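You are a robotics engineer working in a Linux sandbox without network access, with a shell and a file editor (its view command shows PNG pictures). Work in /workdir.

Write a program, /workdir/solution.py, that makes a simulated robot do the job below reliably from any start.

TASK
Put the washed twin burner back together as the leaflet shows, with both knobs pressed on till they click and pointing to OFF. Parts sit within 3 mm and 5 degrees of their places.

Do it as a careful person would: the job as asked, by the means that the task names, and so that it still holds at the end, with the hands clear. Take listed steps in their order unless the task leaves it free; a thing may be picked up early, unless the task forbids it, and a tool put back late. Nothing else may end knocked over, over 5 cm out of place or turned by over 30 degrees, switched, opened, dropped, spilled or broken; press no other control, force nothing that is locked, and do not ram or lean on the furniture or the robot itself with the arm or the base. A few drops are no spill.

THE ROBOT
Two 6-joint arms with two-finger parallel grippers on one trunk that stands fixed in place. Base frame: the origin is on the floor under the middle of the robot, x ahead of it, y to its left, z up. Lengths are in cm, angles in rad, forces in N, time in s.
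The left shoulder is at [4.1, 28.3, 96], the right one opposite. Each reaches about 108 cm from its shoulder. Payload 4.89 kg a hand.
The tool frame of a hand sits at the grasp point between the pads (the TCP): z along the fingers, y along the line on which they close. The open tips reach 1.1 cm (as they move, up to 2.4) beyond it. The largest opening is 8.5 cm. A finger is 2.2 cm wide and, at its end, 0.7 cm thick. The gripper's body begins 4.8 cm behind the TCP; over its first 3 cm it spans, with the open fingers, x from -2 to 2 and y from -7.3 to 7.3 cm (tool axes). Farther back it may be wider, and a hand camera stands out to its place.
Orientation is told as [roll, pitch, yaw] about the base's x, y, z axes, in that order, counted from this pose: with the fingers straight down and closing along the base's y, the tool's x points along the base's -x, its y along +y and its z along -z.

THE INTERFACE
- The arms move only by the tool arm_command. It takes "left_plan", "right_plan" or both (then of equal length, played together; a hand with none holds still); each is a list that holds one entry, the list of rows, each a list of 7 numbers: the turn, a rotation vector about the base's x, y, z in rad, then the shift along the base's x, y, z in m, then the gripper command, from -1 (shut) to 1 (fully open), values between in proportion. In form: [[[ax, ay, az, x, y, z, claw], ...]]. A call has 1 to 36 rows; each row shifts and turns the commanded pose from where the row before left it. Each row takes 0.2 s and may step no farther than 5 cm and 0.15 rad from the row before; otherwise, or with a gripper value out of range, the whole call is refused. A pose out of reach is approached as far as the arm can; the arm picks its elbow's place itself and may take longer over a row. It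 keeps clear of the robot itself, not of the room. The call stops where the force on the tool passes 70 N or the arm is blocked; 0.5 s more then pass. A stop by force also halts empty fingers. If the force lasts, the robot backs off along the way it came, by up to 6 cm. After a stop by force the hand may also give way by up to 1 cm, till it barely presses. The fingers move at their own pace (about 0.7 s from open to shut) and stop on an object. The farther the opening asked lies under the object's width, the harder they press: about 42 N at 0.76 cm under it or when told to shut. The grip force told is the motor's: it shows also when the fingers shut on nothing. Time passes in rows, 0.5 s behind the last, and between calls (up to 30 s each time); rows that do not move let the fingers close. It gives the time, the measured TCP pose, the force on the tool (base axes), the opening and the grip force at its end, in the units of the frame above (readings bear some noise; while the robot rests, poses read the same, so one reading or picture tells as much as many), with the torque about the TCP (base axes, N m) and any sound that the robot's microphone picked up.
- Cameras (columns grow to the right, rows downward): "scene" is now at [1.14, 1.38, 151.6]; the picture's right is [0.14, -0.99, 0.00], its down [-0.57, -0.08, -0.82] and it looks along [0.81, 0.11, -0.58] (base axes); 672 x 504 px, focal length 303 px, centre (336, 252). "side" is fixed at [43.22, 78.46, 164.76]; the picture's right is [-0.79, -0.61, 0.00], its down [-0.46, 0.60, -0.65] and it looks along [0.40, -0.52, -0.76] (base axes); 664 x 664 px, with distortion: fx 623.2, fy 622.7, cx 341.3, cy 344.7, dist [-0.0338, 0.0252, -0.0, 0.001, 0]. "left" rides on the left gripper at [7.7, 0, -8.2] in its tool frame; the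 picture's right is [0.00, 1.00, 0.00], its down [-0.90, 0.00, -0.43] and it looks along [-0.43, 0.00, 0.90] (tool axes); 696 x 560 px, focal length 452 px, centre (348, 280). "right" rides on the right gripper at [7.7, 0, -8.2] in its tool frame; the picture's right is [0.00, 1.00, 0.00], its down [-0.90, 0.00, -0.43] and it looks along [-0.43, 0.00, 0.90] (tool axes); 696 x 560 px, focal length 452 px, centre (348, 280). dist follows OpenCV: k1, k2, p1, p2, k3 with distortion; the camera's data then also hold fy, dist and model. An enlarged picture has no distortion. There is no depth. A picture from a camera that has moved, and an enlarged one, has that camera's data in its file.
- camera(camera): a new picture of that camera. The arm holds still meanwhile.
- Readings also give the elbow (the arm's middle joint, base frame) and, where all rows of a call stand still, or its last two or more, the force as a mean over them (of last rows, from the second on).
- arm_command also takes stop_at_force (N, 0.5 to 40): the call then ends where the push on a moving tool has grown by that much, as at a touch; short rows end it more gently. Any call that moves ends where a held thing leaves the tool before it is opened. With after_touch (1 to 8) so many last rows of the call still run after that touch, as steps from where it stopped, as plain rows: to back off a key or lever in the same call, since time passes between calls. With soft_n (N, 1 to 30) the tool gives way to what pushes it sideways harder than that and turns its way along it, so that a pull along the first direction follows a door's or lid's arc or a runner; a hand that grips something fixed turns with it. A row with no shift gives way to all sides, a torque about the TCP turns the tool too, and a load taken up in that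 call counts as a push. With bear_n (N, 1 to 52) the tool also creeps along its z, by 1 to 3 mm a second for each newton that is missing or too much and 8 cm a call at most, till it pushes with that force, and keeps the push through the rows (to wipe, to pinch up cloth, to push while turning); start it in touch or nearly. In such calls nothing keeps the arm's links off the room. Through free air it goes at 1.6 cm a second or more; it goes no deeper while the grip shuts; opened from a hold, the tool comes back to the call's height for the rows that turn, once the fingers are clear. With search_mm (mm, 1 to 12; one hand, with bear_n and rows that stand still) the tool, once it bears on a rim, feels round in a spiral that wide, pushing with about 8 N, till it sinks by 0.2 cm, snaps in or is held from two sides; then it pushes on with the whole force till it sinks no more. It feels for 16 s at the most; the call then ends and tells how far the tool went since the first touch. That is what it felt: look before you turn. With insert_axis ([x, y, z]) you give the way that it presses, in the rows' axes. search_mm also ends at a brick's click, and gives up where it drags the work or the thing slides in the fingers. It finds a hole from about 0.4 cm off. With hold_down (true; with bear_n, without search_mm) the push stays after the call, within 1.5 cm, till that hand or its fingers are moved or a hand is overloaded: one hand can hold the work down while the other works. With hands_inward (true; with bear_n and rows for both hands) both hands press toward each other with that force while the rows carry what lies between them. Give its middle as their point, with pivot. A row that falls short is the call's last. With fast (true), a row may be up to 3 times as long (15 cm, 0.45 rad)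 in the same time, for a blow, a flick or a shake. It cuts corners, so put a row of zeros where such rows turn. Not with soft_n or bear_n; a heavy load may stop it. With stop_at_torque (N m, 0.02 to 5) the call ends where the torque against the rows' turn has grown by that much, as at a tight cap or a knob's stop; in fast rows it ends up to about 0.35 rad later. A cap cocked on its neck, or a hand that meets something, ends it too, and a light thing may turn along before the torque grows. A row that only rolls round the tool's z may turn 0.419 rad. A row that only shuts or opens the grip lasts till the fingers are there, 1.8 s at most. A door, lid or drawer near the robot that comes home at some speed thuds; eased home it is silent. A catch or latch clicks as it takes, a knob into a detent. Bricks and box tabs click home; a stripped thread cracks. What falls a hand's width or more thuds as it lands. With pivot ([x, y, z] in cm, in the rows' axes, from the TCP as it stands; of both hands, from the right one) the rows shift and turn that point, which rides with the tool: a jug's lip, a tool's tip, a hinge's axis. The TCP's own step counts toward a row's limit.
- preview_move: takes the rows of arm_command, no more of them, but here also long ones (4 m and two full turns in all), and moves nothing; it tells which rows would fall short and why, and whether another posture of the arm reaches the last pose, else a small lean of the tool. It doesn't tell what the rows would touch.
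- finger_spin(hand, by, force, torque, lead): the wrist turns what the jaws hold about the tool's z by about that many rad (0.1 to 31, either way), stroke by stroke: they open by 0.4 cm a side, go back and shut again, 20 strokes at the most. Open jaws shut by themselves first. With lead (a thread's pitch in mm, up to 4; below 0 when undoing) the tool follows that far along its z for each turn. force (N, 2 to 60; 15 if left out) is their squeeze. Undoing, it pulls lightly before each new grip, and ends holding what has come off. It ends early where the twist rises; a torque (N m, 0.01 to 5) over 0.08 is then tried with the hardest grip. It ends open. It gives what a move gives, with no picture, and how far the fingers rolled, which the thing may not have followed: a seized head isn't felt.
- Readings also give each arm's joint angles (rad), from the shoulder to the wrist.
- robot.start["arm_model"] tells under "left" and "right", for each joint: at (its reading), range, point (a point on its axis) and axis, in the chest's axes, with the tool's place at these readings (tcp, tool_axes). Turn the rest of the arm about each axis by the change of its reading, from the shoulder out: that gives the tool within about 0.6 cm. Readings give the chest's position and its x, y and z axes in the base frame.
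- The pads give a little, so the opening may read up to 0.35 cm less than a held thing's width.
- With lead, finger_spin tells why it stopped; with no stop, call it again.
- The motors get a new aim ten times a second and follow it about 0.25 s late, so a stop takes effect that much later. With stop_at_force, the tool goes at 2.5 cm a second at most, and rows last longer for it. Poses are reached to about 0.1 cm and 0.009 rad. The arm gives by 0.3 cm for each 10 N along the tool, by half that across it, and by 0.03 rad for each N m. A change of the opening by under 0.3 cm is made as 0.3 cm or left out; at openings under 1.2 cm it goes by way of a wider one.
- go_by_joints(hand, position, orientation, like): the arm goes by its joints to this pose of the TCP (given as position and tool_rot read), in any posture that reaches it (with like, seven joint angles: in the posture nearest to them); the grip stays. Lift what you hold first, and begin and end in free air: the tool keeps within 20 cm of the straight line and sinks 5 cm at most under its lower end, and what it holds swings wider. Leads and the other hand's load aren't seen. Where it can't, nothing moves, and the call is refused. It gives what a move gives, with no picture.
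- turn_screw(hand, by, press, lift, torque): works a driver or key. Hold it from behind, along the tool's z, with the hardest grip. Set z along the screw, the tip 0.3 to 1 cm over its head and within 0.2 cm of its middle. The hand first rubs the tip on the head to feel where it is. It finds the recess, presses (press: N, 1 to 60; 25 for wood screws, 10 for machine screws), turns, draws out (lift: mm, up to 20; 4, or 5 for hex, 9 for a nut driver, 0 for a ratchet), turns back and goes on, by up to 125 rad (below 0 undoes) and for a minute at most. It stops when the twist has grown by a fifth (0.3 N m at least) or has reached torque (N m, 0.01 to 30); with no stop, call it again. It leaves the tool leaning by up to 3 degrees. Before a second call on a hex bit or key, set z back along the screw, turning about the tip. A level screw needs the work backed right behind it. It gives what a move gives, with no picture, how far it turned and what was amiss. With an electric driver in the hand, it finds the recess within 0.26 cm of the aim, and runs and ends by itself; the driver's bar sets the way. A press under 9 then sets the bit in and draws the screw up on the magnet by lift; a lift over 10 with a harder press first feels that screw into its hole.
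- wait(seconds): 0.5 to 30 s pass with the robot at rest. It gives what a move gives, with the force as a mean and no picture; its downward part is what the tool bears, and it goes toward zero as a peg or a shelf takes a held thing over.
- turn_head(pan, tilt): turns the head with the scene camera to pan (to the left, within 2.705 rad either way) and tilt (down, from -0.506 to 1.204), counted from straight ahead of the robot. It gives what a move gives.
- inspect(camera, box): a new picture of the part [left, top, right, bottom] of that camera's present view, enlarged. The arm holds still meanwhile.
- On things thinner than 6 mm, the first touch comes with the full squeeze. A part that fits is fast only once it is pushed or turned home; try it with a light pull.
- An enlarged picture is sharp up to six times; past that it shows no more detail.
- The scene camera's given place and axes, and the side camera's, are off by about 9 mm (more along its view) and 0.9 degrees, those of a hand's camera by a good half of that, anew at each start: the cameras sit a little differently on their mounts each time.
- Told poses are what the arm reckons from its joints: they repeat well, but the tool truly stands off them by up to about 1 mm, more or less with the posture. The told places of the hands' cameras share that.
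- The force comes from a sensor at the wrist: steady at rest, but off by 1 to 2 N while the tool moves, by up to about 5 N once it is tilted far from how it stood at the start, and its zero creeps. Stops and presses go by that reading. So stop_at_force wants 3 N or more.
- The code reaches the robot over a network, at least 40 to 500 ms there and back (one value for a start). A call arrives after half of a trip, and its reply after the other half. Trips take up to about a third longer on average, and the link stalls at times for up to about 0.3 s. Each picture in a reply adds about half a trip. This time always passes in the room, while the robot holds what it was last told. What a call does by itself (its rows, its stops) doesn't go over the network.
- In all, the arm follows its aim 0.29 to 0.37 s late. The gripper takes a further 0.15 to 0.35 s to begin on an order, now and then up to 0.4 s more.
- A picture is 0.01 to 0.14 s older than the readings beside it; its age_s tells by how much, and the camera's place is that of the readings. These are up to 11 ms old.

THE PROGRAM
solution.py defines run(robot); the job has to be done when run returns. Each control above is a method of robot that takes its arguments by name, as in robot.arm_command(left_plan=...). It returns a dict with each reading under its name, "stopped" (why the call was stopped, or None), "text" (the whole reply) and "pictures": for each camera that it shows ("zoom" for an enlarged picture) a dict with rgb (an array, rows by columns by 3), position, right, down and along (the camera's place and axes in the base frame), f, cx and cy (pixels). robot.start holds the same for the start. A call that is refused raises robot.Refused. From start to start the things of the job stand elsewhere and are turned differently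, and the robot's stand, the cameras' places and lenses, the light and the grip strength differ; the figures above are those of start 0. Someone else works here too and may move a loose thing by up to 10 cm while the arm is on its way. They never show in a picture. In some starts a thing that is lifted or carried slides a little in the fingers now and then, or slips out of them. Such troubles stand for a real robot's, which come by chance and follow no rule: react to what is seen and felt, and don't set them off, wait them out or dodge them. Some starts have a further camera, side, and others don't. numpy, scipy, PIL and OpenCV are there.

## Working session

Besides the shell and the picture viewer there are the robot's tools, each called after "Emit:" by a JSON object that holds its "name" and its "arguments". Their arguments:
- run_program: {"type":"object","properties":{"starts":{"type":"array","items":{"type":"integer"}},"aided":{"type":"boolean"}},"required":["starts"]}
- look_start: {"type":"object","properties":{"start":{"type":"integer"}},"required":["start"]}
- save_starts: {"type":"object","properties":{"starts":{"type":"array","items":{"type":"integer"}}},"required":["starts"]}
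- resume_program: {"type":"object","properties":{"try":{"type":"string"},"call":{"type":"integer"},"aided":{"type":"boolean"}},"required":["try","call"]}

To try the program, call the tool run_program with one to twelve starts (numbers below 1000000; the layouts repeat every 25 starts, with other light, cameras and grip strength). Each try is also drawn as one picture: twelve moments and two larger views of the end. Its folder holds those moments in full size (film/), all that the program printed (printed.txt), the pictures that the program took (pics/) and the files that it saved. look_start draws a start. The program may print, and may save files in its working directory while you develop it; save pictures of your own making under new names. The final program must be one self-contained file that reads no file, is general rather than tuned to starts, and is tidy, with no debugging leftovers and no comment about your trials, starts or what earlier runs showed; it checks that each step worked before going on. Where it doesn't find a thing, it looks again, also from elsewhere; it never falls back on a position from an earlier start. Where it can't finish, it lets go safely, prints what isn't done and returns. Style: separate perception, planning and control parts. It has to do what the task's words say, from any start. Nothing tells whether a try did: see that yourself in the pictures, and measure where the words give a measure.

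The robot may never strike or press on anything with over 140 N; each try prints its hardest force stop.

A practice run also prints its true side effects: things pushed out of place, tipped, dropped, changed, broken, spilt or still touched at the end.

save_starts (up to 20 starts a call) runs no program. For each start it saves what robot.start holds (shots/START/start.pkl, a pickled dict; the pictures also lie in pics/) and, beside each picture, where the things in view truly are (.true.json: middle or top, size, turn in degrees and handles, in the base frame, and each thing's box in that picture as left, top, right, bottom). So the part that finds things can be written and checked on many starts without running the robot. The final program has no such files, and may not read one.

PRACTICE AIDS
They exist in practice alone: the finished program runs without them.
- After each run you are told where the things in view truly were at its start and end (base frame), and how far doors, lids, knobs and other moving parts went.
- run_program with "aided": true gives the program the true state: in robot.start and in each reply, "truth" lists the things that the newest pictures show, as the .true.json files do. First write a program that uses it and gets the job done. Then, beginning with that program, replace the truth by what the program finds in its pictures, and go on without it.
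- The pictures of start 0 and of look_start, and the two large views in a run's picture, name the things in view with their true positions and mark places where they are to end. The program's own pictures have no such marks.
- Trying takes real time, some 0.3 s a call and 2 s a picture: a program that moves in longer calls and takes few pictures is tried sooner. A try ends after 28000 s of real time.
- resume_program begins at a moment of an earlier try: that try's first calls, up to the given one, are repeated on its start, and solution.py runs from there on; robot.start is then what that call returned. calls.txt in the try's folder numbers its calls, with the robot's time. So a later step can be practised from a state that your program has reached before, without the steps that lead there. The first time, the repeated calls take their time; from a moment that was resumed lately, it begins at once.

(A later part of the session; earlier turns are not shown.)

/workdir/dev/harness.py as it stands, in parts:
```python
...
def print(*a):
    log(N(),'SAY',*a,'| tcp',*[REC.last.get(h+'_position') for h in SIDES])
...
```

```bash
cd /workdir && sed -n 900,1400p solution.py
```

```text
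        twist = twist_and_swing(pose.R if pole[2] > 0 else pose.R @ UPSIDE_DOWN)[0]
        pose = Pose(about_z(twist) @ (UPRIGHT if pole[2] > 0 else UPSIDE_DOWN), pose.p)
        gap = clearance(pose.apply(self.shape.hull), self.lowest)
        return pose.raised(-gap) if abs(gap) < 0.35 else pose

    def best_of(self, places, extent, attitudes, count):
        guesses = [guess for place in places for guess in self.guesses(place, extent, attitudes)]
        return best_fit(self.refine(pose) for _, pose in sorted(guesses, key=lambda guess: -guess[0])[:count])

    def upright_on_table(self):
        region = self.world.workspace & (self.ground < self.world.table + 3.0)
        return self.best_of(self.likely_places(region, 8), 1.5, [UPRIGHT], 3)

    def anyhow(self, region, hints=()):
        """The best fit in the region. Round each hint, every place is tried."""
        places = self.likely_places(region, 6)
        tiles = [hint[:2] + shift[:2] for hint in hints for shift in level_shifts(8.0, 4.0)]
        flat = [UPRIGHT, UPSIDE_DOWN]
        fits = [self.best_of(places, 1.5, flat, 4), self.best_of(tiles, 3.0, flat, 4)]
        if best_fit(fits).support < self.CERTAIN + 0.1:
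            places = places[:3] + [fits[1].pose.apply(self.shape.middle)[:2]] * bool(tiles)
            fits += [self.best_of([place], 1.5, leaning_attitudes(self.shape), 5) for place in places]
        return self.right_way_up(best_fit(fits))

    def right_way_up(self, found):
        """The fit or its overturned twin, whichever has more of its outline on edges than off them."""
        if found.support < self.CONVINCING:
            return found
        middle = Pose(p=self.shape.middle)
        twin = self.refine(found.pose @ middle @ Pose(UPSIDE_DOWN) @ middle.inverse())
        return max(found, twin, key=lambda option: option.seen * (option.support - 0.5))


def measure_load(load, view):
    """The held part's pose in the tool frame; its weight may have drawn it along the pads or turned it between them."""
    tool, shape, held = view.tool, load.shape, view.tool @ load.pose
    pads = tool @ Pose(p=(0.0, 0.0, tip_depth(view.gap) - 0.5))
    prior = leeway((0.4, 0.15, 0.3), (0.06 if shape is PAN else 0.02, 0.06, 0.04), tool.R)

    def refined(guess):
        return fit(shape, best_turn(shape, guess, [view], []), [view], prior, reaches=(0.12, 0.08, 0.06))

    fits = [refined(held), fit(shape, held, [view], prior, reaches=(0.3, 0.2, 0.1, 0.06))]
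    if best_fit(fits).support < 0.85:
        axis = np.eye(3)[0 if shape is PAN else 1]
        turned = [pads @ Pose(rotation(angle * axis)) @ pads.inverse() @ held for angle in np.arange(-0.3, 0.31, 0.025)]
        slides = np.array([(x, 0.0, z) for x in np.arange(-1.2, 1.21, 0.1) for z in np.arange(-0.3, 1.0, 0.15)])
        slides, rims_only = slides @ tool.R.T, not shape.keyed
        scores = np.array([edge_scores(shape, pose, slides, [view], 0.08, rims_only=rims_only) for pose in turned])
        fits += [refined(turned[i].shifted(slides[scores[i].argmax()])) for i in np.argsort(-scores.max(1))[:4]]

    def merit(found):
        x, y, rise = found.pose.apply(held.local(pads.p)) - pads.p
        return found.support - 0.3 * math.hypot(x, y, max(rise, -0.1 * rise)) - 0.5 * (held.inverse() @ found.pose).lean

    found = max(fits, key=merit)
    return Fit(tool.inverse() @ found.pose, found.support, found.seen)

# ======================================================================================================
# Planning: reach, clearance, grasps and routes
# ======================================================================================================

MAX_STRETCH = 80.6
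MAX_ROLL = 2.99
WRIST_OFFSET, WRIST_LINK, WRIST_TO_TCP = 13.4, 10.0, 24.2
WRIST_HOUSING = np.vstack([circle_points(5.5 * math.sin(a), -5.5 * math.cos(a), 8) for a in (0.3, 0.8, 1.3)])
LIFT = 6.0


def arm_posture(hand, tool):
    """For a tool pose: the stretch from shoulder to wrist, the wrist's roll, the arm's heading and the wrist's link."""
    x, y, z = tool.p - WRIST_TO_TCP * tool.R[:, 2] - arm_base(hand)
    heading = math.atan2(y, x) + SIDES[hand] * math.asin(min(1.0, WRIST_OFFSET / math.hypot(x, y)))
    forward = np.array([math.cos(heading), math.sin(heading), 0.0])
    pitch = math.atan2(tool.R[:, 2] @ forward, -tool.R[2, 2])
    link = math.cos(pitch) * forward + math.sin(pitch) * UP
    outward = x * forward[0] + y * forward[1]
    stretch = math.hypot(outward - WRIST_LINK * math.cos(pitch), z - WRIST_LINK * math.sin(pitch))
    return stretch, math.atan2(-link @ tool.R[:, 1], -link @ tool.R[:, 0]), heading, link


def wrist_points(hand, tool):
    """Points on the undersides of the wrist's joints."""
    _, _, heading, link = arm_posture(hand, tool)
    last = tool.p - WRIST_TO_TCP * tool.R[:, 2]
    middle, outward = last - WRIST_LINK * link, about_z(heading)[:, 1] * SIDES[hand] * WRIST_OFFSET
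    return (np.array([last, middle, middle + outward / 2, middle + outward])[:, None] + WRIST_HOUSING).reshape(-1, 3)


def within_reach(hand, tool, slack=0.0):
    """The pose, drawn level toward the shoulder as far as is needed to reach it."""
    for _ in range(5):
        excess = arm_posture(hand, tool)[0] - MAX_STRETCH - slack
        if excess <= 0.01:
            break
        inward = unit((arm_base(hand) - tool.p + WRIST_TO_TCP * tool.R[:, 2]) * (1, 1, 0))
        tool = tool.shifted(1.05 * excess * inward)
    return tool


def strain(hand, tool, slack=0.0):
    """How near a pose is to the arm's limits: small when easy, infinite when out of reach."""
    stretch, roll = arm_posture(hand, tool)[:2]
    if stretch > MAX_STRETCH + slack or abs(roll) > MAX_ROLL:
        return math.inf
    return 0.15 * max(0.0, stretch - 77.0) + 2.5 * max(0.0, abs(roll) - 2.7) + 0.05 * abs(roll)


def ahead(tool):
    """The level direction from the fingers toward the hand's camera."""
    return unit(tool.R[:, 0] * (1, 1, 0))


class Terrain:
    """The height of everything on the table, widened by a tight, a safe and a wide margin; smaller ones if bold.

    In front of the table's edge there is room below its top.
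    """

    def __init__(self, world, *without, bold=False):
        heights = np.maximum(world.heights(*without), (world.table + world.clutter).astype(np.float32))
        reached = np.maximum.accumulate(cv2.dilate(world.tabletop.astype(np.uint8), TABLE_GRID.disc(2.0)), axis=0) > 0
        heights[~reached & reached[-1]] -= 20.0
        self.tight, self.safe, self.wide = (cv2.dilate(heights, TABLE_GRID.disc(margin))
                                            for margin in ((0.2, 0.3, 0.8) if bold else (0.45, 0.8, 1.5)))
        self.headroom = 0.05 if bold else 0.4
        self.failures = world.failures

    def misgiving(self, tool):
        """A cost for tool poses like those at which a step has failed."""
        return sum(1.5 for failed in self.failures
                   if math.dist(failed.p, tool.p) < 2.5 and np.linalg.norm(failed.R - tool.R) < 0.4)


class Hand:
    """Points on the gripper at one opening, and on what it holds, in the tool frame."""

    def __init__(self, gap, load=None):
        boxes = [finger_boxes(gap, side) for side in (-1, 1)]
        self.fingers = np.vstack([box_surface(*box, 0.8) for finger in boxes for box in finger[:2]])
        self.body = np.vstack([box_surface(*box, 1.2) for box in boxes[0][2:] + boxes[1][2:] + body_boxes(gap)])
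        self.load = load.pose.apply(load.shape.hull) if load else np.zeros((0, 3))

    def everything(self, hand, tool):
        return np.vstack([tool.apply(np.vstack([self.fingers, self.body, self.load])), wrist_points(hand, tool)])

    def crowding(self, hand, tool, terrain):
        """How near the gripper and the wrist come to their surroundings: infinite where they would touch them."""
        fingers, body = tool.apply(self.fingers), np.vstack([tool.apply(self.body), wrist_points(hand, tool)])
        if clearance(body, terrain.safe) < terrain.headroom or clearance(fingers, terrain.tight) < -0.12:
            return math.inf
        fingers_near = clearance(fingers, terrain.wide) < -0.12
        return 0.6 * np.clip(1.5 - clearance(body, terrain.wide), 0, 2.5) + 0.5 * fingers_near


@functools.lru_cache(maxsize=None)
def empty_hand(gap):
    return Hand(gap)


@dataclass
class Grasp:
    """The tool's pose in the part's frame, the width between the pads and the opening to come and go with."""
    tool: Pose
    width: float
    opening: float
    cost: float

    def effort(self, hand, tool, terrain, limit=math.inf):
        """The cost of having the hand here in this grasp; infinite if that is not possible or not under the limit."""
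        cost = strain(hand, tool) + 6.0 * tool.R[2, 1] ** 2 + terrain.misgiving(tool)
        if cost < limit:
            cost += strain(hand, tool.raised(LIFT - 1.0), slack=0.4) - strain(hand, tool)
        if cost < limit and abs(tool.R[2, 1]) < 0.5 and tool.R[2, 2] < -0.2:
            return cost + max(empty_hand(gap).crowding(hand, tool, terrain) for gap in (self.opening, self.width))
        return math.inf


def pinch(spot, azimuth, tilt, width, spare, cost):
    """The grasp whose pads cover the upright line through the spot, their lowest corner at the spot's height."""
    axes = tool_axes(azimuth, tilt)
    low_side = 1 if tilt < 0 else -1
    beyond = max(0.3, FINGER_HALF_WIDTH - 1.4 * abs(tilt), 0.45 * abs(tilt))
    corner = np.array(spot) + low_side * beyond * ahead(Pose(axes))
    tcp = corner - axes @ (low_side * FINGER_HALF_WIDTH, 0.0, tip_depth(width))
    return Grasp(Pose(axes, tcp), width, width + spare, cost)


def grasp_table():
    """The ways to hold each part for seating it. A tilt of 0.45 lets the hand's camera look straight down."""
    tilts = {tilt: abs(tilt - 0.45) + 5.0 * (tilt - 0.45) ** 2
             for tilt in (0, 0.15, 0.3, 0.38, 0.45, 0.52, 0.6, 0.68, 0.76)}
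    table = {
        PAN: [pinch((0, side * 7.3, 1.45), 0.0, tilt, 0.2, 1.5, 8.0 * tilt)
              for side in (-1, 1) for tilt in (0, 0.12, 0.24)],
        STAND: [pinch((5.7, 0, 3.2), azimuth, side * tilt, 0.6, 2.0, cost + extra)
                for azimuth, side, extra in ((0.0, 1, 0.0), (math.pi, -1, 1.2)) for tilt, cost in tilts.items()],
        KNOB: [pinch((0, 0, 1.45), azimuth, tilt, 1.0, 1.6, abs(tilt - 0.2))
               for azimuth in (0.0, math.pi) for tilt in (-0.3, -0.15, 0, 0.1, 0.2, 0.3, 0.45, 0.6)],
    }
    # A knob held by its round base can roll between the pads as it is pressed on, so its bar is preferred.
    table[KNOB] += [pinch((0, 0, 0.18), base + offset, tilt, 3.6, 1.6, 3.0 + cost)
                    for base in (0.0, math.pi) for offset in np.linspace(-1.0, 1.0, 9) for tilt, cost in tilts.items()]
    for size, radius in RADII.items():
        clear_of_eye = [base + offset for base in (0.0, math.pi) for offset in np.linspace(-0.7, 0.7, 9)]
        round_parts = (HEADS[size], 0.7, clear_of_eye), (RINGS[size], 0.18, [0]), (CAPS[size], 0.6, [0])
        for shape, height, azimuths in round_parts:
            table[shape] = [pinch((0, 0, height), azimuth, tilt, 2 * radius, 1.6, cost)
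                            for azimuth in azimuths for tilt, cost in tilts.items()]
    return table


GRASPS = grasp_table()


@dataclass
class Transfer:
    """One pick and place, with the tool's pose at either end. Unless direct, it leaves the part on the table."""
    hand: str
    grasp: Grasp
    pick: Pose
    place: Pose
    cost: float
    direct: bool = False


def cheapest(transfers):
    return min((t for t in transfers if t and t.cost < math.inf), key=lambda t: t.cost, default=None)


def stances(shape, pose, terrain, keys=None):
    """For each hand and grasp that can hold the part at this pose, the easiest tool pose: (cost, tool)."""
    found = {}
    for hand, i in itertools.product(SIDES, range(len(GRASPS[shape]))) if keys is None else keys:
        least = math.inf
        for angle in shape.turns():
            tool = pose.turned(angle) @ GRASPS[shape][i].tool
            cost = GRASPS[shape][i].effort(hand, tool, terrain, least)
            if cost < least:
                least, found[hand, i] = cost, (cost, tool)
    return found


def link_stances(shape, picks, places):
    """The cheapest transfer whose hand and grasp serve at both ends."""
    return cheapest(Transfer(hand, GRASPS[shape][i], picks[hand, i][1], places[hand, i][1],
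                             GRASPS[shape][i].cost + picks[hand, i][0] + places[hand, i][0])
                    for hand, i in picks if (hand, i) in places)


def free_spots(world, part, terrain, count=8, apart=7.0, least_room=0.8):
    """Places on the bare table, near the burner and well apart, with room round them for the part."""
    bare = world.tabletop & (terrain.tight < world.table + 0.2)
    room = cv2.distanceTransform(bare.astype(np.uint8), cv2.DIST_L2, 5) * TABLE_GRID.pitch - part.shape.radius
    remoteness = np.linalg.norm(TABLE_GRID.xy - world.burner.pose.p[:2] * (0.75, 0.5), axis=2)
    merit = np.where(room > least_room, np.minimum(room, 4.0) - 0.08 * remoteness, -np.inf)
    return TABLE_GRID.peaks(merit, count, apart)


def plan_relay(world, part, picks, places, terrain):
    """A transfer to a spot on the table from which a second one leads to the goal."""
    shape, options = part.shape, []
    keys = {key for found in (picks, places)
            for key in sorted(found, key=lambda k: found[k][0] + GRASPS[shape][k[1]].cost)[:40]}
    yaws = np.arange(0, 2 * math.pi / shape.symmetry, math.pi / 6) if shape.keyed else [0.0]
    for (x, y), yaw in itertools.product(free_spots(world, part, terrain), yaws):
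        between = stances(shape, Pose.level(x, y, world.table, yaw), terrain, keys)
        first, second = link_stances(shape, picks, between), link_stances(shape, between, places)
        if first and second:
            options.append(dataclasses.replace(first, cost=5.0 + first.cost + second.cost))
    return cheapest(options)


def rough_picks(part, terrain, spare):
    """Ways to take a small part across its level diameter, whichever way up it lies: the easiest at each slant."""
    hull, axis, width = part.pose.apply(part.shape.hull), part.pose.R[:, 2], 2 * part.shape.waist.outer
    deepest, found = min(0.8, part.middle[2] - hull[:, 2].min() - 0.18), {}
    azimuths = math.atan2(axis[1], axis[0]) + np.arange(36) * math.pi / 18
    for azimuth, depth in itertools.product(azimuths, {deepest, min(deepest, 0.25)}):
        across, beside_fingers = about_z(azimuth)[:, 1], hull[hull[:, 2] > part.middle[2] - depth - 0.2]
        if abs(across @ axis) > 0.2 or np.ptp(beside_fingers @ across) > width + 0.15 + 2.0 * abs(across @ axis):
            continue
        insecurity = deepest - depth + 2.0 * abs(across @ axis)
        for hand, tilt in itertools.product(SIDES, np.arange(-0.75, 1.1, 0.15)):
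            grasp = pinch(part.middle - depth * UP, azimuth, tilt, width, spare, insecurity)
            cost = grasp.cost + grasp.effort(hand, grasp.tool, terrain)
            key = hand, round(math.atan2(axis @ grasp.tool.R[:, 0], axis @ grasp.tool.R[:, 2]) / 0.15)
            held = dataclasses.replace(grasp, tool=part.pose.inverse() @ grasp.tool)
            found[key] = cheapest([found.get(key), Transfer(hand, held, grasp.tool, grasp.tool, cost)])
    return [transfer for transfer in found.values() if transfer]


def releases(part, grasp):
    """The best ways to let go of a roughly held part: (cost, the tool's tilt, its height over the table).

    Best is a lean from which the part drops upright. Failing that, it is set down the way it lay.
    """
    shape, load, righting, keeping = part.shape, Thing(part.shape, grasp.tool.inverse()), [], []
    gripper = Hand(grasp.width, load)
    tipping = math.atan2(shape.waist.outer, shape.skin[:, 2].mean() - shape.waist.bottom)
    for tilt in np.arange(-1.15, 1.36, 0.1):
        tool = Pose(tool_axes(0.0, tilt))
        height = max(-tool.apply(gripper.load)[:, 2].min(), 0.1 - tool.apply(gripper.fingers)[:, 2].min())
        lean = (tool @ load.pose).lean
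        if lean < tipping - 0.12:
            risk = 2.0 * lean + 12.0 * max(0.0, lean - tipping + 0.4) + 0.5 * tilt ** 2
            righting += [(risk + 1.2 * fall, tilt, height + fall) for fall in (0.0, 0.7, 1.4, 2.1)]
        keeping.append((16.0 + 5.0 * abs(lean - part.pose.lean) + abs(tilt - 0.45), tilt, height))
    return sorted(righting)[:14] + [min(keeping)]


def plan_righting(world, part, terrain):
    """A transfer that leaves an overturned or badly placed small part upright on the table."""
    picks = rough_picks(part, terrain, 1.6) or rough_picks(part, terrain, 0.8)
    options = sorted(((pick.cost + cost, pick, tilt, height)
                      for pick in picks for cost, tilt, height in releases(part, pick.grasp)), key=lambda o: o[0])
    spots, best = free_spots(world, part, terrain, count=14, apart=10.0, least_room=2.0), None
    for (cost, pick, tilt, height), (rank, spot) in itertools.product(options, enumerate(spots)):
        cost += 20.0 + 0.1 * rank
        for azimuth in np.arange(24) * math.pi / 12 if best is None or cost + 0.3 < best.cost else []:
            axes = tool_axes(azimuth, tilt)
            middle = axes @ pick.grasp.tool.local(part.shape.middle)
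            tool = Pose(axes, np.append(spot - middle[:2], world.table + height))
            effort = pick.grasp.effort(pick.hand, tool, terrain)
            best = cheapest([best, dataclasses.replace(pick, place=tool, cost=cost + effort)])
    return best


def plan_transfer(world, part, goal):
    """The transfer that takes the part to the goal, or else the first of several; None if there is no way."""
    shape = part.shape
    for bold in (False, True):
        terrain = Terrain(world, part, bold=bold)
        picks = stances(shape, part.pose, terrain) if part.pose.lean < (0.45 if shape.small else 1.0) else {}
        places = stances(shape, goal, terrain)
        if not places:
            continue
        transfer = link_stances(shape, picks, places)
        if transfer:
            return dataclasses.replace(transfer, direct=True)
        transfer = plan_relay(world, part, picks, places, terrain) if picks else None
        transfer = transfer or (plan_righting(world, part, terrain) if shape.small else None)
        if transfer:
            return transfer
    return None


def plan_aside(world, part, goal):
    """A transfer to open table, from where the part can be taken to the goal later."""
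    shape, terrain = part.shape, Terrain(world, part)
    picks = stances(shape, part.pose, terrain) or stances(shape, part.pose, Terrain(world, part, bold=True))
    return plan_relay(world, part, picks, stances(shape, goal, terrain), terrain)


def plan_clearing(world, parts, seats):
    """The nearest loose neighbour of one of these parts, and a transfer that takes it out of the way; else None."""
    goals = {seat.shape: world.burner.pose @ seat.place for seat in seats if not seat.part}
    loose = [other for other in world.parts if all(seat.part is not other for seat in seats)]
    gaps = [(math.dist(part.middle, other.middle) - part.shape.waist.outer - other.shape.waist.outer, other)
            for part in parts for other in loose if other is not part and other.shape in goals]
    for gap, other in sorted(gaps, key=lambda entry: entry[0]):
        transfer = plan_aside(world, other, goals[other.shape]) if gap < 4.0 else None
        if transfer:
            return other, transfer
    return None


def plan_early_move(world, steps):
    """A part that the steps before its own would put out of reach, and a transfer to open table; else None."""
    later = copy.copy(world)
    for step in steps:
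        seated = [Thing(seat.shape, world.burner.pose @ seat.place) for seat in step]
        for part, goal in itertools.product(world.parts, seated):
            if part.shape is goal.shape and not stances(part.shape, part.pose, Terrain(later, part)):
                transfer = plan_aside(world, part, goal.pose)
                if transfer:
                    return part, transfer
        later.parts = [part for part in later.parts if all(part.shape is not seat.shape for seat in step)] + seated
    return None


def interpolate(hand, start, end, step=2.5, turn=0.13):
    """Poses from start (left out) to end, turning the way that keeps the wrist in its range."""
    ends = []
    for tool in (start, end):
        twist, swing = twist_and_swing(tool.R @ FINGERS_DOWN)
        _, roll, heading, _ = arm_posture(hand, tool)
        ends.append(np.array([*tool.p, heading + roll + wrap(twist - heading - roll), *swing]))
    change = ends[1] - ends[0]
    count = max(1, math.ceil(max(np.linalg.norm(change[:3]) / step, np.linalg.norm(change[3:]) / turn)))
    samples = [ends[0] + change * (i + 1) / count for i in range(count)]
    return [Pose(about_z(s[3]) @ rotation(s[4:]) @ FINGERS_DOWN, s[:3]) for s in samples]


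def terraced(heights):
    """The heights, raised to a few levels that climb to the highest one and come down from it."""
    levels = np.minimum(np.maximum.accumulate(heights), np.maximum.accumulate(heights[::-1])[::-1])
    for level in sorted(set(levels), reverse=True):
        if level in levels:
            levels[(levels < level) & (levels > level - 2.0)] = level
    return levels


def plan_route(hand, start, end, gripper, terrain, floor, margin):
    """Poses that lead to the end, above the floor only where something has to be cleared; None if there is no way."""
    def at(tool, height):
        return within_reach(hand, tool.raised(height - tool.p[2]), slack=0.4)

    def shortfall(tool, height):
        return margin - clearance(gripper.everything(hand, at(tool, height)), terrain.wide)

    nearer, best = min(start.p[0], end.p[0]), (math.inf, None, None)
    detours = [[Pose(tool.R, (nearer - back, *tool.p[1:]))] for tool in (start, end) for back in (0, 10)]
    for detour in [[]] + detours:
        corners = [start] + detour + [end]
        way = [start] + [tool for a, b in zip(corners, corners[1:]) for tool in interpolate(hand, a, b)]
        levels = np.full(len(way), floor)
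        for _ in range(4):
            lack = np.array([shortfall(tool, level) for tool, level in zip(way, levels)])
            if lack.max() < 0.05:
                best = min(best, (levels.max() + 4.0 * len(detour), way, levels), key=lambda option: option[0])
                break
            levels = terraced(levels + np.maximum(lack, 0.0))
        if best[0] < max(start.p[2], end.p[2]) + 5.0:
            break
    _, way, levels = best
    if way is None:
        return None
    poses = [start]
    for here, onward, level in zip(way, way[1:], np.maximum(levels[:-1], levels[1:])):
        if abs(poses[-1].p[2] - level) > 0.05:
            poses += poses[-1:] + interpolate(hand, poses[-1], at(here, level)) + [at(here, level)]
        poses.append(at(onward, level))
    return poses[1:] + poses[-1:] + interpolate(hand, poses[-1], end)


def seated_tool(goal, load, planned):
    """The tool pose, as near the planned one as the part's symmetry allows, that puts the held part at the goal."""
    turn = (goal.inverse() @ planned @ load.pose).yaw
    if load.shape.keyed:
        turn -= wrap(turn, 2 * math.pi / load.shape.symmetry)
    return goal.turned(turn) @ load.pose.inverse()


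def viewpoint(hand, target, distance, roll, tilt):
    """A tool pose from which the hand's camera sees the target, with about this roll of the wrist."""
    offset = target - arm_base(hand)
    azimuth = math.atan2(offset[1], offset[0]) + 0.17 * SIDES[hand] + roll
    for _ in range(3):
        axes = tool_axes(azimuth, tilt)
        tool = within_reach(hand, Pose(axes, target - axes @ (CAMERA_PLACE + distance * CAMERA_AXIS)))
        azimuth += wrap(roll - arm_posture(hand, tool)[1])
    return tool

# ======================================================================================================
# Control
# ======================================================================================================

# Stations of the left hand's camera, mirrored for the right one: shift of the target, distance, wrist roll, tool tilt.
FIRST_STATIONS = [((0, 8, 0), 50, 0.0, 0.1), ((10, 0, 0), 50, 0.0, 0.1), ((-5, 20, 0), 50, 0.0, 0.3)]
BURNER_STATIONS = [((-5, 5, -7), 50, 0.0, 0.1), ((-8, 4, 0), 36, -1.4, 0.3), ((0, 0, 0), 38, -2.7, 0.5),
                   ((-3, 8, 0), 21, -2.5, 0.6), ((-8, 4, 0), 30, 1.2, 0.2), ((2, 8, 0), 32, 2.7, 0.45)]
SIDE_STATIONS = [((8, 42, -7), 44, 2.6, 0.45), ((-18, 40, -7), 42, 0.0, 0.4)]
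WIDE_STATIONS = [((-20, 10, -7), 42, 0.5, 0.35), ((-15, 45, -7), 42, 2.0, 0.4), ((15, 48, -7), 42, 2.6, 0.6),
                 ((20, 22, -7), 42, 2.6, 0.45), ((18, 5, -7), 42, 1.0, 0.55), ((-2, 28, -7), 42, 1.0, 0.3)]
ROUND_STATIONS = [(2.7, 0.7), (2.3, 0.2), (0.7, 0.25)]


class Mishap(Exception):
    """A step did not go as planned; the scene has to be looked at again."""


class Slip(Mishap):
    """The held part has left the fingers."""


class GivingUp(Exception):
    """The job cannot be finished."""


class Arm:
    """Motion, grip and camera of one arm."""

    def __init__(self, robot, hand):
        self.robot, self.hand, self.reading = robot, hand, robot.start
        self.claw, self.load, self.least_gap, self.parked, self.heard_click = 1.0, None, 0.0, False, False
        self.camera, self.aim = Camera(), self.tool

    @property
    def tool(self):
        axes = Rotation.from_euler("xyz", self.reading[f"{self.hand}_tool_rot"]).as_matrix() @ FINGERS_DOWN
        return Pose(axes, self.reading[f"{self.hand}_position"])

    @property
    def gap(self):
        return self.reading[f"{self.hand}_finger_gap"]

    def follow(self, poses, **guard):
        """Goes through the poses, one a row. Returns why the arm stopped early, or None."""
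        self.parked = False
        for first in range(0, len(poses), 36):
```

```bash
cd /workdir && sed -n 1400,1883p solution.py
```

```text
        for first in range(0, len(poses), 36):
            chunk = poses[first:first + 36]
            steps = [b.step_from(a) for a, b in zip([self.aim] + chunk, chunk)]
            rows = [[*map(float, step[3:]), *map(float, step[:3] / 100), self.claw] for step in steps]
            try:
                self.reading = self.robot.arm_command(**{f"{self.hand}_plan": [rows]}, **guard)
            except self.robot.Refused as refusal:
                raise Mishap(f"the {self.hand} arm refused a move ({refusal})") from refusal
            stopped = self.reading["stopped"]
            self.aim = self.tool if stopped or "bear_n" in guard else chunk[-1]
            self.heard_click |= bool(re.search(r"heard.*(snap|click)", self.reading["text"]))
            if self.load and (self.gap < self.least_gap or "left the tool" in (stopped or "")):
                name, self.load = self.load.shape.name, None
                raise Slip(f"the {name} slipped out of the fingers")
            if stopped:
                return stopped
        return None

    def fly(self, poses):
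        """Goes through the poses in free air."""
        stopped = self.follow(poses + poses[-1:])
        if stopped or np.linalg.norm(self.tool.p - poses[-1].p) > 0.7:
            self.aim = self.tool
            raise Mishap(f"the {self.hand} arm did not get through ({stopped})")
        if len(poses) > 6:
            drift = self.tool.step_from(self.aim)
            self.aim = self.aim.nudged(drift * (0.3 if np.linalg.norm(drift[:3]) < 0.18 else 0.8))

    def go(self, *corners):
        """Goes straight from corner to corner, pausing at each."""
        poses = [self.aim]
        for corner in corners:
            leg = interpolate(self.hand, poses[-1], corner, 2.5 if self.load else 4.0)
            poses += [within_reach(self.hand, tool, slack=0.6) for tool in leg[:-1]] + [corner, corner]
        self.fly(poses[1:-1])

    def settle(self, tool):
        """Goes to the pose and takes out the error at the load's middle; by hops, as the arm ignores tiny steps."""
        self.go(tool)
        for _ in range(4):
            error = (tool.apply(self.load.middle) - self.tool.apply(self.load.middle)) * (1, 1, 0)
            if np.linalg.norm(error) < 0.035:
                break
            self.go(self.aim.raised(0.5), self.aim.shifted(0.7 * error))

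    def feel_down(self, height, force=5.0):
        """Sinks to this height, slowly at the end, unless it meets something. Returns what is left of the way."""
        depth = max(0.05, self.tool.p[2] - height)
        brisk = max(0.0, depth - 2.6)
        depths = list(np.linspace(0, brisk, int(math.ceil(brisk / 0.5)) + 1)[1:])
        depths += list(np.linspace(brisk, depth, int(math.ceil((depth - brisk) / 0.2)) + 1)[1:])
        self.follow([self.aim.raised(-d) for d in depths], stop_at_force=force)
        return self.tool.p[2] - height

    def feel_round(self):
        """Bearing on a rim, feels round in a spiral until the load sinks in."""
        self.follow([self.aim] * 4, bear_n=8.0, search_mm=4.0, insert_axis=[0.0, 0.0, -1.0])

    def set_gap(self, gap):
        self.claw = float(np.clip(2 * gap / FULL_GAP - 1, -1.0, 1.0))
        self.follow([self.aim] * 4)

    def let_go(self, opening):
        self.load = None
        self.set_gap(opening)
        self.go(self.tool.raised(1.5), within_reach(self.hand, self.tool.raised(LIFT)))

    def look(self):
        return View(self.robot.camera(camera=self.hand)["pictures"][self.hand], self.camera, self.tool, self.gap)

    def park(self):
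        if not self.parked:
            rest = Pose(FINGERS_DOWN, (52.0, 50.0 * SIDES[self.hand], 110.0))
            self.go(within_reach(self.hand, self.tool.raised(max(0.0, 103.0 - self.tool.p[2]))), rest)
            self.parked = True


class Assembly:
    """The job: survey the table, then bring the parts to their seats in the leaflet's order."""
    ATTEMPTS, SEARCHES = 9, 45

    def __init__(self, robot):
        self.arms = {hand: Arm(robot, hand) for hand in SIDES}
        self.world = World()
        self.steps = leaflet_steps()
        self.seats = [seat for step in self.steps for seat in step]
        self.burner_seen_by = {}
        self.lost, self.searches, self.inspection_due = [], 0, False

    # ---- moving about

    def use(self, hand):
        """The arm, with the other one out of its way."""
        for other in self.arms.values():
            if other.hand != hand:
                other.park()
        return self.arms[hand]

    def arm_near(self, place):
        """The arm on that side; near the middle, the one that is at work already."""
        return self.use(max(SIDES, key=lambda hand: SIDES[hand] * place[1] - 16.0 * self.arms[hand].parked))

    def travel(self, arm, end):
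        """Goes to the pose, or as low over it as is safe.

        A load is carried low, so that it cannot fall far; a wide one higher, as it may droop in the fingers.
        """
        terrain, margin = Terrain(self.world), 2.0 if not arm.load else 1.2 if arm.load.shape.small else 2.5
        gripper = Hand(arm.gap if arm.load else FULL_GAP * (arm.claw + 1) / 2, arm.load)
        for _ in range(2):
            end = within_reach(arm.hand, end, slack=0.4)
            end = end.raised(max(0.0, margin - 0.4 - clearance(gripper.everything(arm.hand, end), terrain.safe)))
        floor = (min if arm.load else max)(arm.aim.p[2], end.p[2])
        route = plan_route(arm.hand, arm.aim, end, gripper, terrain, floor, margin)
        if route is None:
            raise Mishap("there is no clear way")
        arm.fly(route)

    # ---- looking

    def look_from(self, arm, target, stations):
        """The views from those of the stations that the arm gets to: (shift of the target, distance, roll, tilt)."""
        views = []
        for shift, distance, roll, tilt in stations:
            side = SIDES[arm.hand]
            tool = viewpoint(arm.hand, target + np.multiply(shift, (1, side, 1)), distance, roll * side, tilt)
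            arm.claw = 1.0
            with contextlib.suppress(Mishap):
                if self.world.tabletop.any():
                    self.travel(arm, tool)
                else:
                    arm.go(tool)
                views.append(arm.look())
        return views

    def look_round(self, arm, place, distance):
        """Views of a place from three sides."""
        target = np.append(place[:2], self.world.heights()[TABLE_GRID.cells(place)] + 1.0)
        way = math.copysign(1.0, arm_posture(arm.hand, arm.tool)[1]) * SIDES[arm.hand]
        return self.look_from(arm, target, [((0, 0, 0), distance, way * roll, tilt) for roll, tilt in ROUND_STATIONS])

    def look_everywhere(self):
        centre = self.world.burner.pose.p
        return [view for hand in SIDES for view in self.look_from(self.use(hand), centre, WIDE_STATIONS)]

    def discover_burner(self):
        for station, hand in itertools.product(FIRST_STATIONS, SIDES):
            for view in self.look_from(self.use(hand), np.array([85.0, 8.0, self.world.table]), [station]):
                found = find_burner([view], self.world.table)
                if found.support > 0.65:
                    return Thing(BURNER, found.pose)
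        raise GivingUp("the burner cannot be found")

    def survey(self):
        """Finds the burner, calibrates both cameras on it, and finds the parts and what else is on the table."""
        world, views = self.world, []
        world.burner = self.discover_burner()
        for hand in SIDES:
            arm, centre, own = self.use(hand), world.burner.pose.p, []
            for shift in ((0.0, 0.0, 0.0), (-3.0, 0.0, 4.0), (0.0, 3.0, 7.0)):
                own += self.look_from(arm, centre + shift, BURNER_STATIONS)
                found = calibrate(arm.camera, own, world.burner.pose)
                if found.support > 0.7:
                    break
            else:
                raise GivingUp(f"the views of the {hand} camera do not agree on the burner")
            self.burner_seen_by[hand] = found.pose
            world.table = np.mean([pose.p[2] for pose in self.burner_seen_by.values()]) - BURNER_HEIGHT
            world.burner.pose = found.pose.raised(-self.height_bias(hand))
            learn_colours(arm.camera, own, world)
            views += own + self.look_from(arm, centre, SIDE_STATIONS)
        if self.find_parts(views):
            self.lost = [(shape, world.burner.pose.p) for shape in self.find_parts(views + self.look_everywhere())]

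    def find_parts(self, views):
        """Maps the table and the parts on it. Returns the shapes that it did not find."""
        world, missing = self.world, []
        world.parts = []
        map_table(world, views)
        for seat in self.seats:
            found = Search(seat.shape, views, world).upright_on_table()
            if found.support > Search.CONVINCING:
                world.parts.append(Thing(seat.shape, found.pose))
            else:
                missing.append(seat.shape)
        map_table(world, views)
        return missing

    def lose(self, part, near):
        """Forgets where a part is, and notes where to look for it first."""
        self.world.parts = [other for other in self.world.parts if other is not part]
        for seat in self.seats:
            if seat.part is part:
                seat.part = None
        self.lost.append((part.shape, near))

    def seek(self, shape, near):
        """Looks for a part whose place is not known: round the last known one first, then everywhere."""
        world, arm = self.world, self.arm_near(near)
        views = latest = self.look_round(arm, near, 30.0)
        self.follow_burner(arm, latest)
        search = Search(shape, views, world)
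        burner = self.burner_seen_by[arm.hand]
        places = [burner @ seat.place for seat in self.seats if seat.shape is shape and not seat.part]
        found = best_fit([search.anyhow(TABLE_GRID.within(near, 15.0), [near])]
                         + [search.refine(place) for place in places if math.dist(place.p[:2], near[:2]) < 3.0])
        if found.support < Search.PLAUSIBLE:
            self.review(arm, latest)
            views = views + self.look_everywhere()
            found = Search(shape, views, world).anyhow(world.workspace, [near])
        if found.support < Search.CERTAIN and found.seen:
            near, arm = found.pose.p, self.arm_near(found.pose.p)
            latest = self.look_round(arm, near, 21.0)
            found = Search(shape, views + latest, world).anyhow(TABLE_GRID.within(near, 10.0), [near])
        if found.support < Search.PLAUSIBLE:
            return False
        part = Thing(shape, found.pose)
        self.review(arm, latest, part)
        world.parts.append(part)
        for seat in self.seats:
            unlatched = shape is KNOB and not seat.clicked
            if not seat.part and not unlatched and seat.holds(part, self.burner_seen_by[arm.hand]):
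                seat.part = part
        return True

    def find_lost(self):
        """Seeks every part whose place is not known, twice if need be."""
        missed = []
        while self.lost:
            shape, near = self.lost.pop(0)
            self.searches += 1
            if self.searches > self.SEARCHES or missed.count(shape) == 2:
                raise GivingUp(f"the {shape.name} cannot be found")
            if not self.seek(shape, near):
                missed.append(shape)
                self.lost.append((shape, near))

    def follow_burner(self, arm, views):
        """Notes where the burner is, with the parts in their seats, should it have been pushed."""
        world, known = self.world, self.burner_seen_by[arm.hand]
        found = fit(BURNER, known, views, upright(), world.parts) if views else Fit(known, 1.0, 0)
        if found.seen > 250 and found.support < 0.45:
            found = fit(BURNER, find_burner(views, world.table).pose, views, upright(3.0))
        if found.seen > 250 and found.support > 0.45 and np.linalg.norm(found.pose.p - known.p) > 0.25:
            move = Pose.level(*found.pose.p[:2], known.p[2], found.pose.yaw) @ known.inverse()
            self.burner_seen_by = {hand: move @ pose for hand, pose in self.burner_seen_by.items()}
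            for thing in [world.burner] + [seat.part for seat in self.seats if seat.part]:
                thing.pose = move @ thing.pose

    def review(self, arm, views, *newly_found):
        """Checks the known parts that show in these views; those that are not where they were count as lost."""
        known, burner = self.world.things() + list(newly_found), self.burner_seen_by[arm.hand]
        for part in self.world.parts[::-1] if views else []:
            others, seats = [thing for thing in known if thing is not part], [s for s in self.seats if s.part is part]
            if in_sight(part, views, others):
                guess = locate(part.shape, part.pose.raised(self.height_bias(arm.hand)), views, 0.5, others).pose
                found = examine(part.shape, guess, views, others, RESTING if seats else LOOSE)
                unseated = any(not seat.holds(Thing(part.shape, found.pose), burner, 1.25) for seat in seats)
                if found.support < Search.PLAUSIBLE or unseated:
                    print(f"Looking again: the {part.shape.name} is not as it was.")
                    self.lose(part, part.middle)
                elif not seats and found.support > Search.CERTAIN:
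                    part.pose = Pose(guess.R, np.append(guess.p[:2], part.pose.p[2]))

    def inspect(self):
        """Checks the burner and what sits on it, half by half."""
        self.inspection_due = False
        for x, _ in WELLS.values():
            place = self.world.burner.pose.apply((0.8 * x, -1.0, 0.0))
            arm = self.arm_near(place)
            views = self.look_round(arm, place, 30.0)
            self.follow_burner(arm, views)
            self.review(arm, views)
        self.find_lost()

    def height_bias(self, hand):
        """How much higher this arm takes things to be than the two arms do on average."""
        return self.burner_seen_by[hand].p[2] - BURNER_HEIGHT - self.world.table

    def sight_seat(self, arm, seat, view):
        """The burner's pose and the pose in which the held part enters its seat, from a picture that shows both."""
        burner, held = self.burner_seen_by[arm.hand], Thing(seat.shape, view.tool @ arm.load.pose)
        if seat.guide:
            guide = seat.guide.part
            guess = Pose.level(*(burner @ seat.guide.place).p, guide.pose.yaw)
            found = locate(guide.shape, guess, [view], 0.5, self.world.things(guide) + [held])
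            entry = Pose.level(*found.pose.p[:2], (burner @ seat.place).p[2], (burner @ seat.place).yaw)
        else:
            guide, prior = self.world.burner, leeway((0.3, 0.3, 0.03), (0.001, 0.001, 0.002))
            found = fit(BURNER, burner, [view], prior, self.world.parts + [held])
            burner, entry = found.pose, found.pose @ seat.place
        if found.support < 0.3:
            self.inspection_due = True
            raise Mishap(f"the {guide.shape.name} is not where it was")
        return burner, entry

    # ---- handling parts

    def pick(self, arm, part, transfer):
        """Takes the part, after a look from above and another with the fingers round it."""
        shape, grasp, others = part.shape, transfer.grasp, self.world.things(part)
        arm.claw = 2 * grasp.opening / FULL_GAP - 1
        self.travel(arm, transfer.pick.raised(LIFT))
        above = locate(shape, part.pose.raised(self.height_bias(arm.hand)), [arm.look()], 1.5, others)
        if above.support < 0.4:
            raise Mishap(f"the {shape.name} is not where it was")
        turn = wrap(above.pose.yaw - part.pose.yaw) if shape.keyed and part.pose.lean < 0.45 else 0.0
        tool = Pose(about_z(turn), above.pose.apply(shape.middle)) @ transfer.pick.shifted(-part.middle)
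        arm.go(within_reach(arm.hand, tool.raised(arm.tool.p[2] - tool.p[2] - 0.3), slack=0.6), tool.raised(LIFT - 1.0))
        if arm.feel_down(tool.p[2]) > 0.3:
            raise Mishap(f"the fingers met something over the {shape.name}")
        close = locate(shape, above.pose, [arm.look()], 0.6, others)
        if close.support < 0.25 or np.linalg.norm(close.pose.p - above.pose.p) > 0.45:
            raise Mishap(f"the {shape.name} has moved")
        arm.set_gap(0.0)
        if arm.gap < 0.1 or abs(arm.gap - grasp.width) > 0.45:
            raise Mishap(f"the {shape.name} is not between the fingers")
        arm.load, arm.least_gap = Thing(shape, arm.tool.inverse() @ close.pose), max(0.1, arm.gap - 0.8)
        self.world.parts.remove(part)

    def set_down(self, arm, tool, opening):
        self.travel(arm, tool)
        arm.feel_down(tool.p[2] + self.height_bias(arm.hand) - 0.1)
        arm.let_go(opening)

    def insert(self, arm, tool):
        """Lowers the held part into its seat, where the tool is to end at this pose."""
        shape = arm.load.shape
        held = (tool @ arm.load.pose).apply(shape.hull)
        arm.settle(tool.raised(0.3 - clearance(held, Terrain(self.world).tight)))
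        arm.heard_click = False
        if arm.feel_down(tool.p[2]) > (0.6 if shape is KNOB else 0.4):
            arm.feel_round()
            if arm.tool.p[2] - tool.p[2] > (1.1 if shape is KNOB else 0.5 if shape.small else 0.7):
                raise Mishap(f"the {shape.name} does not go down")

    @staticmethod
    def press_home(arm, tool):
        """Presses the knob on, no harder than it takes for it to click."""
        for force in (18.0, 32.0):
            if not arm.heard_click:
                arm.feel_down(tool.p[2] - 1.4, force=force)
        if not arm.heard_click:
            raise Mishap("the knob did not click")
        arm.go(arm.aim.raised(max(0.0, tool.p[2] - arm.aim.p[2])))

    def centre(self, arm, place):
        """Slides the part, which is down in its seat, to the middle of the play that it has there."""
        error = (place.p - arm.tool.apply(arm.load.pose.p)) * (1, 1, 0)
        if np.linalg.norm(error) > 0.1:
            arm.follow([arm.aim.shifted(error)] * 2, stop_at_force=5.0)

    def put_in_seat(self, arm, transfer, seat):
        """Measures the held part and its seat in one picture, puts the part in, and checks that it sits right."""
        shape = seat.shape
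        stand_off = min(7.0, 2 * shape.waist.outer) * ahead(transfer.place)
        self.travel(arm, transfer.place.raised(2.4).shifted(-stand_off))
        view = arm.look()
        beside = measure_load(arm.load, view)
        if beside.support < 0.3:
            raise Mishap(f"the {shape.name} is not in the hand as it should be")
        arm.load.pose = beside.pose
        burner, entry = self.sight_seat(arm, seat, view)
        self.travel(arm, seated_tool(entry, arm.load, transfer.place))
        over = measure_load(arm.load, arm.look())
        if over.support > 0.7 * beside.support:
            arm.load.pose = over.pose
        tool = seated_tool(entry, arm.load, transfer.place)
        self.insert(arm, tool)
        if shape is KNOB:
            self.press_home(arm, tool)
            seat.clicked = True
        else:
            self.centre(arm, burner @ seat.place)
        released = arm.tool @ arm.load.pose
        arm.let_go(transfer.grasp.opening)
        views, others = [arm.look()], self.world.things()
        guess = best_turn(shape, Pose.level(*released.p[:2], entry.p[2], released.yaw), views, others)
        found = fit(shape, guess, views, RESTING, others, reaches=(0.2, 0.1, 0.07))
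        if found.support < 0.4 or not seat.holds(Thing(shape, found.pose), burner):
            raise Mishap(f"the {shape.name} does not sit right")
        seat.part = Thing(shape, Pose.level(*found.pose.p[:2], entry.p[2] - self.height_bias(arm.hand), found.pose.yaw))
        self.world.parts.append(seat.part)

    def carry_out(self, part, transfer, seat=None):
        """One transfer. Unless it ends with the part in its seat, the part is looked for afresh."""
        arm, at_work = self.use(transfer.hand), transfer.pick
        try:
            self.pick(arm, part, transfer)
            at_work = transfer.place
            if transfer.direct:
                self.put_in_seat(arm, transfer, seat)
                return
            self.set_down(arm, transfer.place, transfer.grasp.opening)
        except Mishap as mishap:
            print(f"Looking again: {mishap}.")
            if not isinstance(mishap, Slip):
                self.world.failures.append(at_work)
            self.clear_hand(arm, transfer)
        self.lose(part, part.middle if part in self.world.parts else (arm.tool @ transfer.grasp.tool.inverse()).p)
        self.find_lost()

    def clear_hand(self, arm, transfer):
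        """Puts back what the hand still holds, and draws the open fingers out."""
        if arm.load:
            with contextlib.suppress(Mishap):
                self.set_down(arm, transfer.pick, transfer.grasp.opening)
                return
        with contextlib.suppress(Mishap):
            arm.let_go(transfer.grasp.opening)

    # ---- the order of work

    def open_seats(self):
        """The empty seats of the first step that is not done."""
        return next(filter(None, ([seat for seat in step if not seat.part] for step in self.steps)), [])

    def loose_parts(self, shape):
        seated = [seat.part for seat in self.seats]
        return [part for part in self.world.parts if part.shape is shape and part not in seated]

    def choose(self, seats):
        """The part, its transfer and its seat to begin with, from the easiest pairing; no transfer if there is none."""
        if seats[0].shape is not seats[-1].shape:
            seats = seats[:1]
        options = []
        for parts in itertools.permutations(self.loose_parts(seats[0].shape), len(seats)):
            goals = [self.world.burner.pose @ seat.place for seat in seats]
            plans = [plan_transfer(self.world, part, goal) for part, goal in zip(parts, goals)]
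            effort = sum((plan.cost if plan else 100.0) + 0.03 * np.linalg.norm(part.pose.p - goal.p)
                         for part, plan, goal in zip(parts, plans, goals))
            options += [(effort, -part.pose.p[2], part, plan, seat)
                        for part, plan, seat in zip(parts, plans, seats) if plan]
        return min(options, key=lambda option: option[:2])[2:] if options else (None, None, seats[0])

    def look_afresh(self, shape):
        """Maps the table again, and searches it for the loose parts of this shape."""
        views = self.look_everywhere()
        for part in self.loose_parts(shape):
            found = Search(shape, views, self.world, part).anyhow(self.world.workspace)
            self.lose(part, found.pose.p if found.support > Search.PLAUSIBLE else part.middle)
        self.find_lost()
        map_table(self.world, views)

    def advance(self):
        """Brings the next part nearer to its seat; where it cannot be taken, makes room round it or looks again."""
        part, transfer, seat = self.choose(self.open_seats())
        clearing = None if transfer else plan_clearing(self.world, self.loose_parts(seat.shape), self.seats)
        seat.attempts += 1 if transfer or clearing else 4
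        if seat.attempts > self.ATTEMPTS:
            trouble = "does not get into its place" if transfer else "cannot be taken"
            raise GivingUp(f"the {seat.shape.name} {trouble}")
        if transfer:
            self.carry_out(part, transfer, seat)
        elif clearing:
            self.carry_out(*clearing)
        else:
            self.look_afresh(seat.shape)

    def run(self):
        self.survey()
        self.find_lost()
        for _ in range(3):
            early = plan_early_move(self.world, self.steps)
            if not early:
                break
            self.carry_out(*early)
        while self.open_seats():
            self.advance()
            if self.inspection_due or not self.open_seats():
                self.inspect()


def run(robot):
    job = Assembly(robot)
    try:
        job.run()
        print("The burner is assembled.")
    except (GivingUp, Mishap) as reason:
        undone = ", ".join(seat.shape.name for seat in job.seats if not seat.part) or "the last check"
        print(f"Stopped: {reason}. Not done: {undone}.")
    for arm in job.arms.values():
        with contextlib.suppress(Mishap):
            arm.park()
```

```bash
cd /workdir/dev && cat build.py && tail -c 200 src/c_*.py | cat -A | tail -3; head -3 src/d_*.py; head -3 src/c_*.py
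```

```text
import glob,sys
src=''.join(open(f).read() for f in sorted(glob.glob('/workdir/dev/src/*.py')))
open('/workdir/dev/sol.py','w').write(src.rstrip()+'\n')
if len(sys.argv)>1:
    extra='' if sys.argv[1]=='final' else ''.join('\n\n'+open('/workdir/dev/'+n+'.py').read() for n in sys.argv[1:])
    open('/workdir/solution.py','w').write(src.rstrip()+'\n'+extra)
$
    found = max(fits, key=merit)$
    return Fit(tool.inverse() @ found.pose, found.support, found.seen)$

# ======================================================================================================
# Planning: reach, clearance, grasps and routes

# ======================================================================================================
# Perception: pictures, model fitting, camera calibration and the search for things
```

```bash
cd /workdir/dev && cat > build.py <<'EOF'
import glob,sys
src='\n\n\n'.join(open(f).read().strip('\n') for f in sorted(glob.glob('/workdir/dev/src/*.py')))
open('/workdir/dev/sol.py','w').write(src.rstrip()+'\n')
if len(sys.argv)>1:
    extra='' if sys.argv[1]=='final' else ''.join('\n\n'+open('/workdir/dev/'+n+'.py').read() for n in sys.argv[1:])
    open('/workdir/solution.py','w').write(src.rstrip()+'\n'+extra)
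EOF
python3 build.py final && python3 -c "
import ast;ast.parse(open('/workdir/solution.py').read());print('ok')"; grep -n -B3 '^# =====' /workdir/solution.py | head -60; grep -n -i 'truth\|open(\|pickle\|start[0-9]' /workdir/solution.py; cp /workdir/solution.py /workdir/dev/final_v1.py
```

```text
ok
16-import numpy as np
17-from scipy.spatial.transform import Rotation
18-
19:# ======================================================================================================
20-# Geometry
21:# ======================================================================================================
--
116-    return np.stack([x + radius * np.cos(angles), y + radius * np.sin(angles), np.full(count, float(z))], 1)
117-
118-
119:# ======================================================================================================
120-# Shapes of the burner, its parts and the robot
121:# ======================================================================================================
--
402-            ((-6.0, -6.0, -20.0), (6.0, 6.0, -16.0))]
403-
404-
405:# ======================================================================================================
406-# Perception: pictures, model fitting, camera calibration and the search for things
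407:# ======================================================================================================
--
956-    return Fit(tool.inverse() @ found.pose, found.support, found.seen)
957-
958-
959:# ======================================================================================================
960-# Planning: reach, clearance, grasps and routes
961:# ======================================================================================================
--
1353-    return tool
1354-
1355-
1356:# ======================================================================================================
1357-# Control
1358:# ======================================================================================================
```

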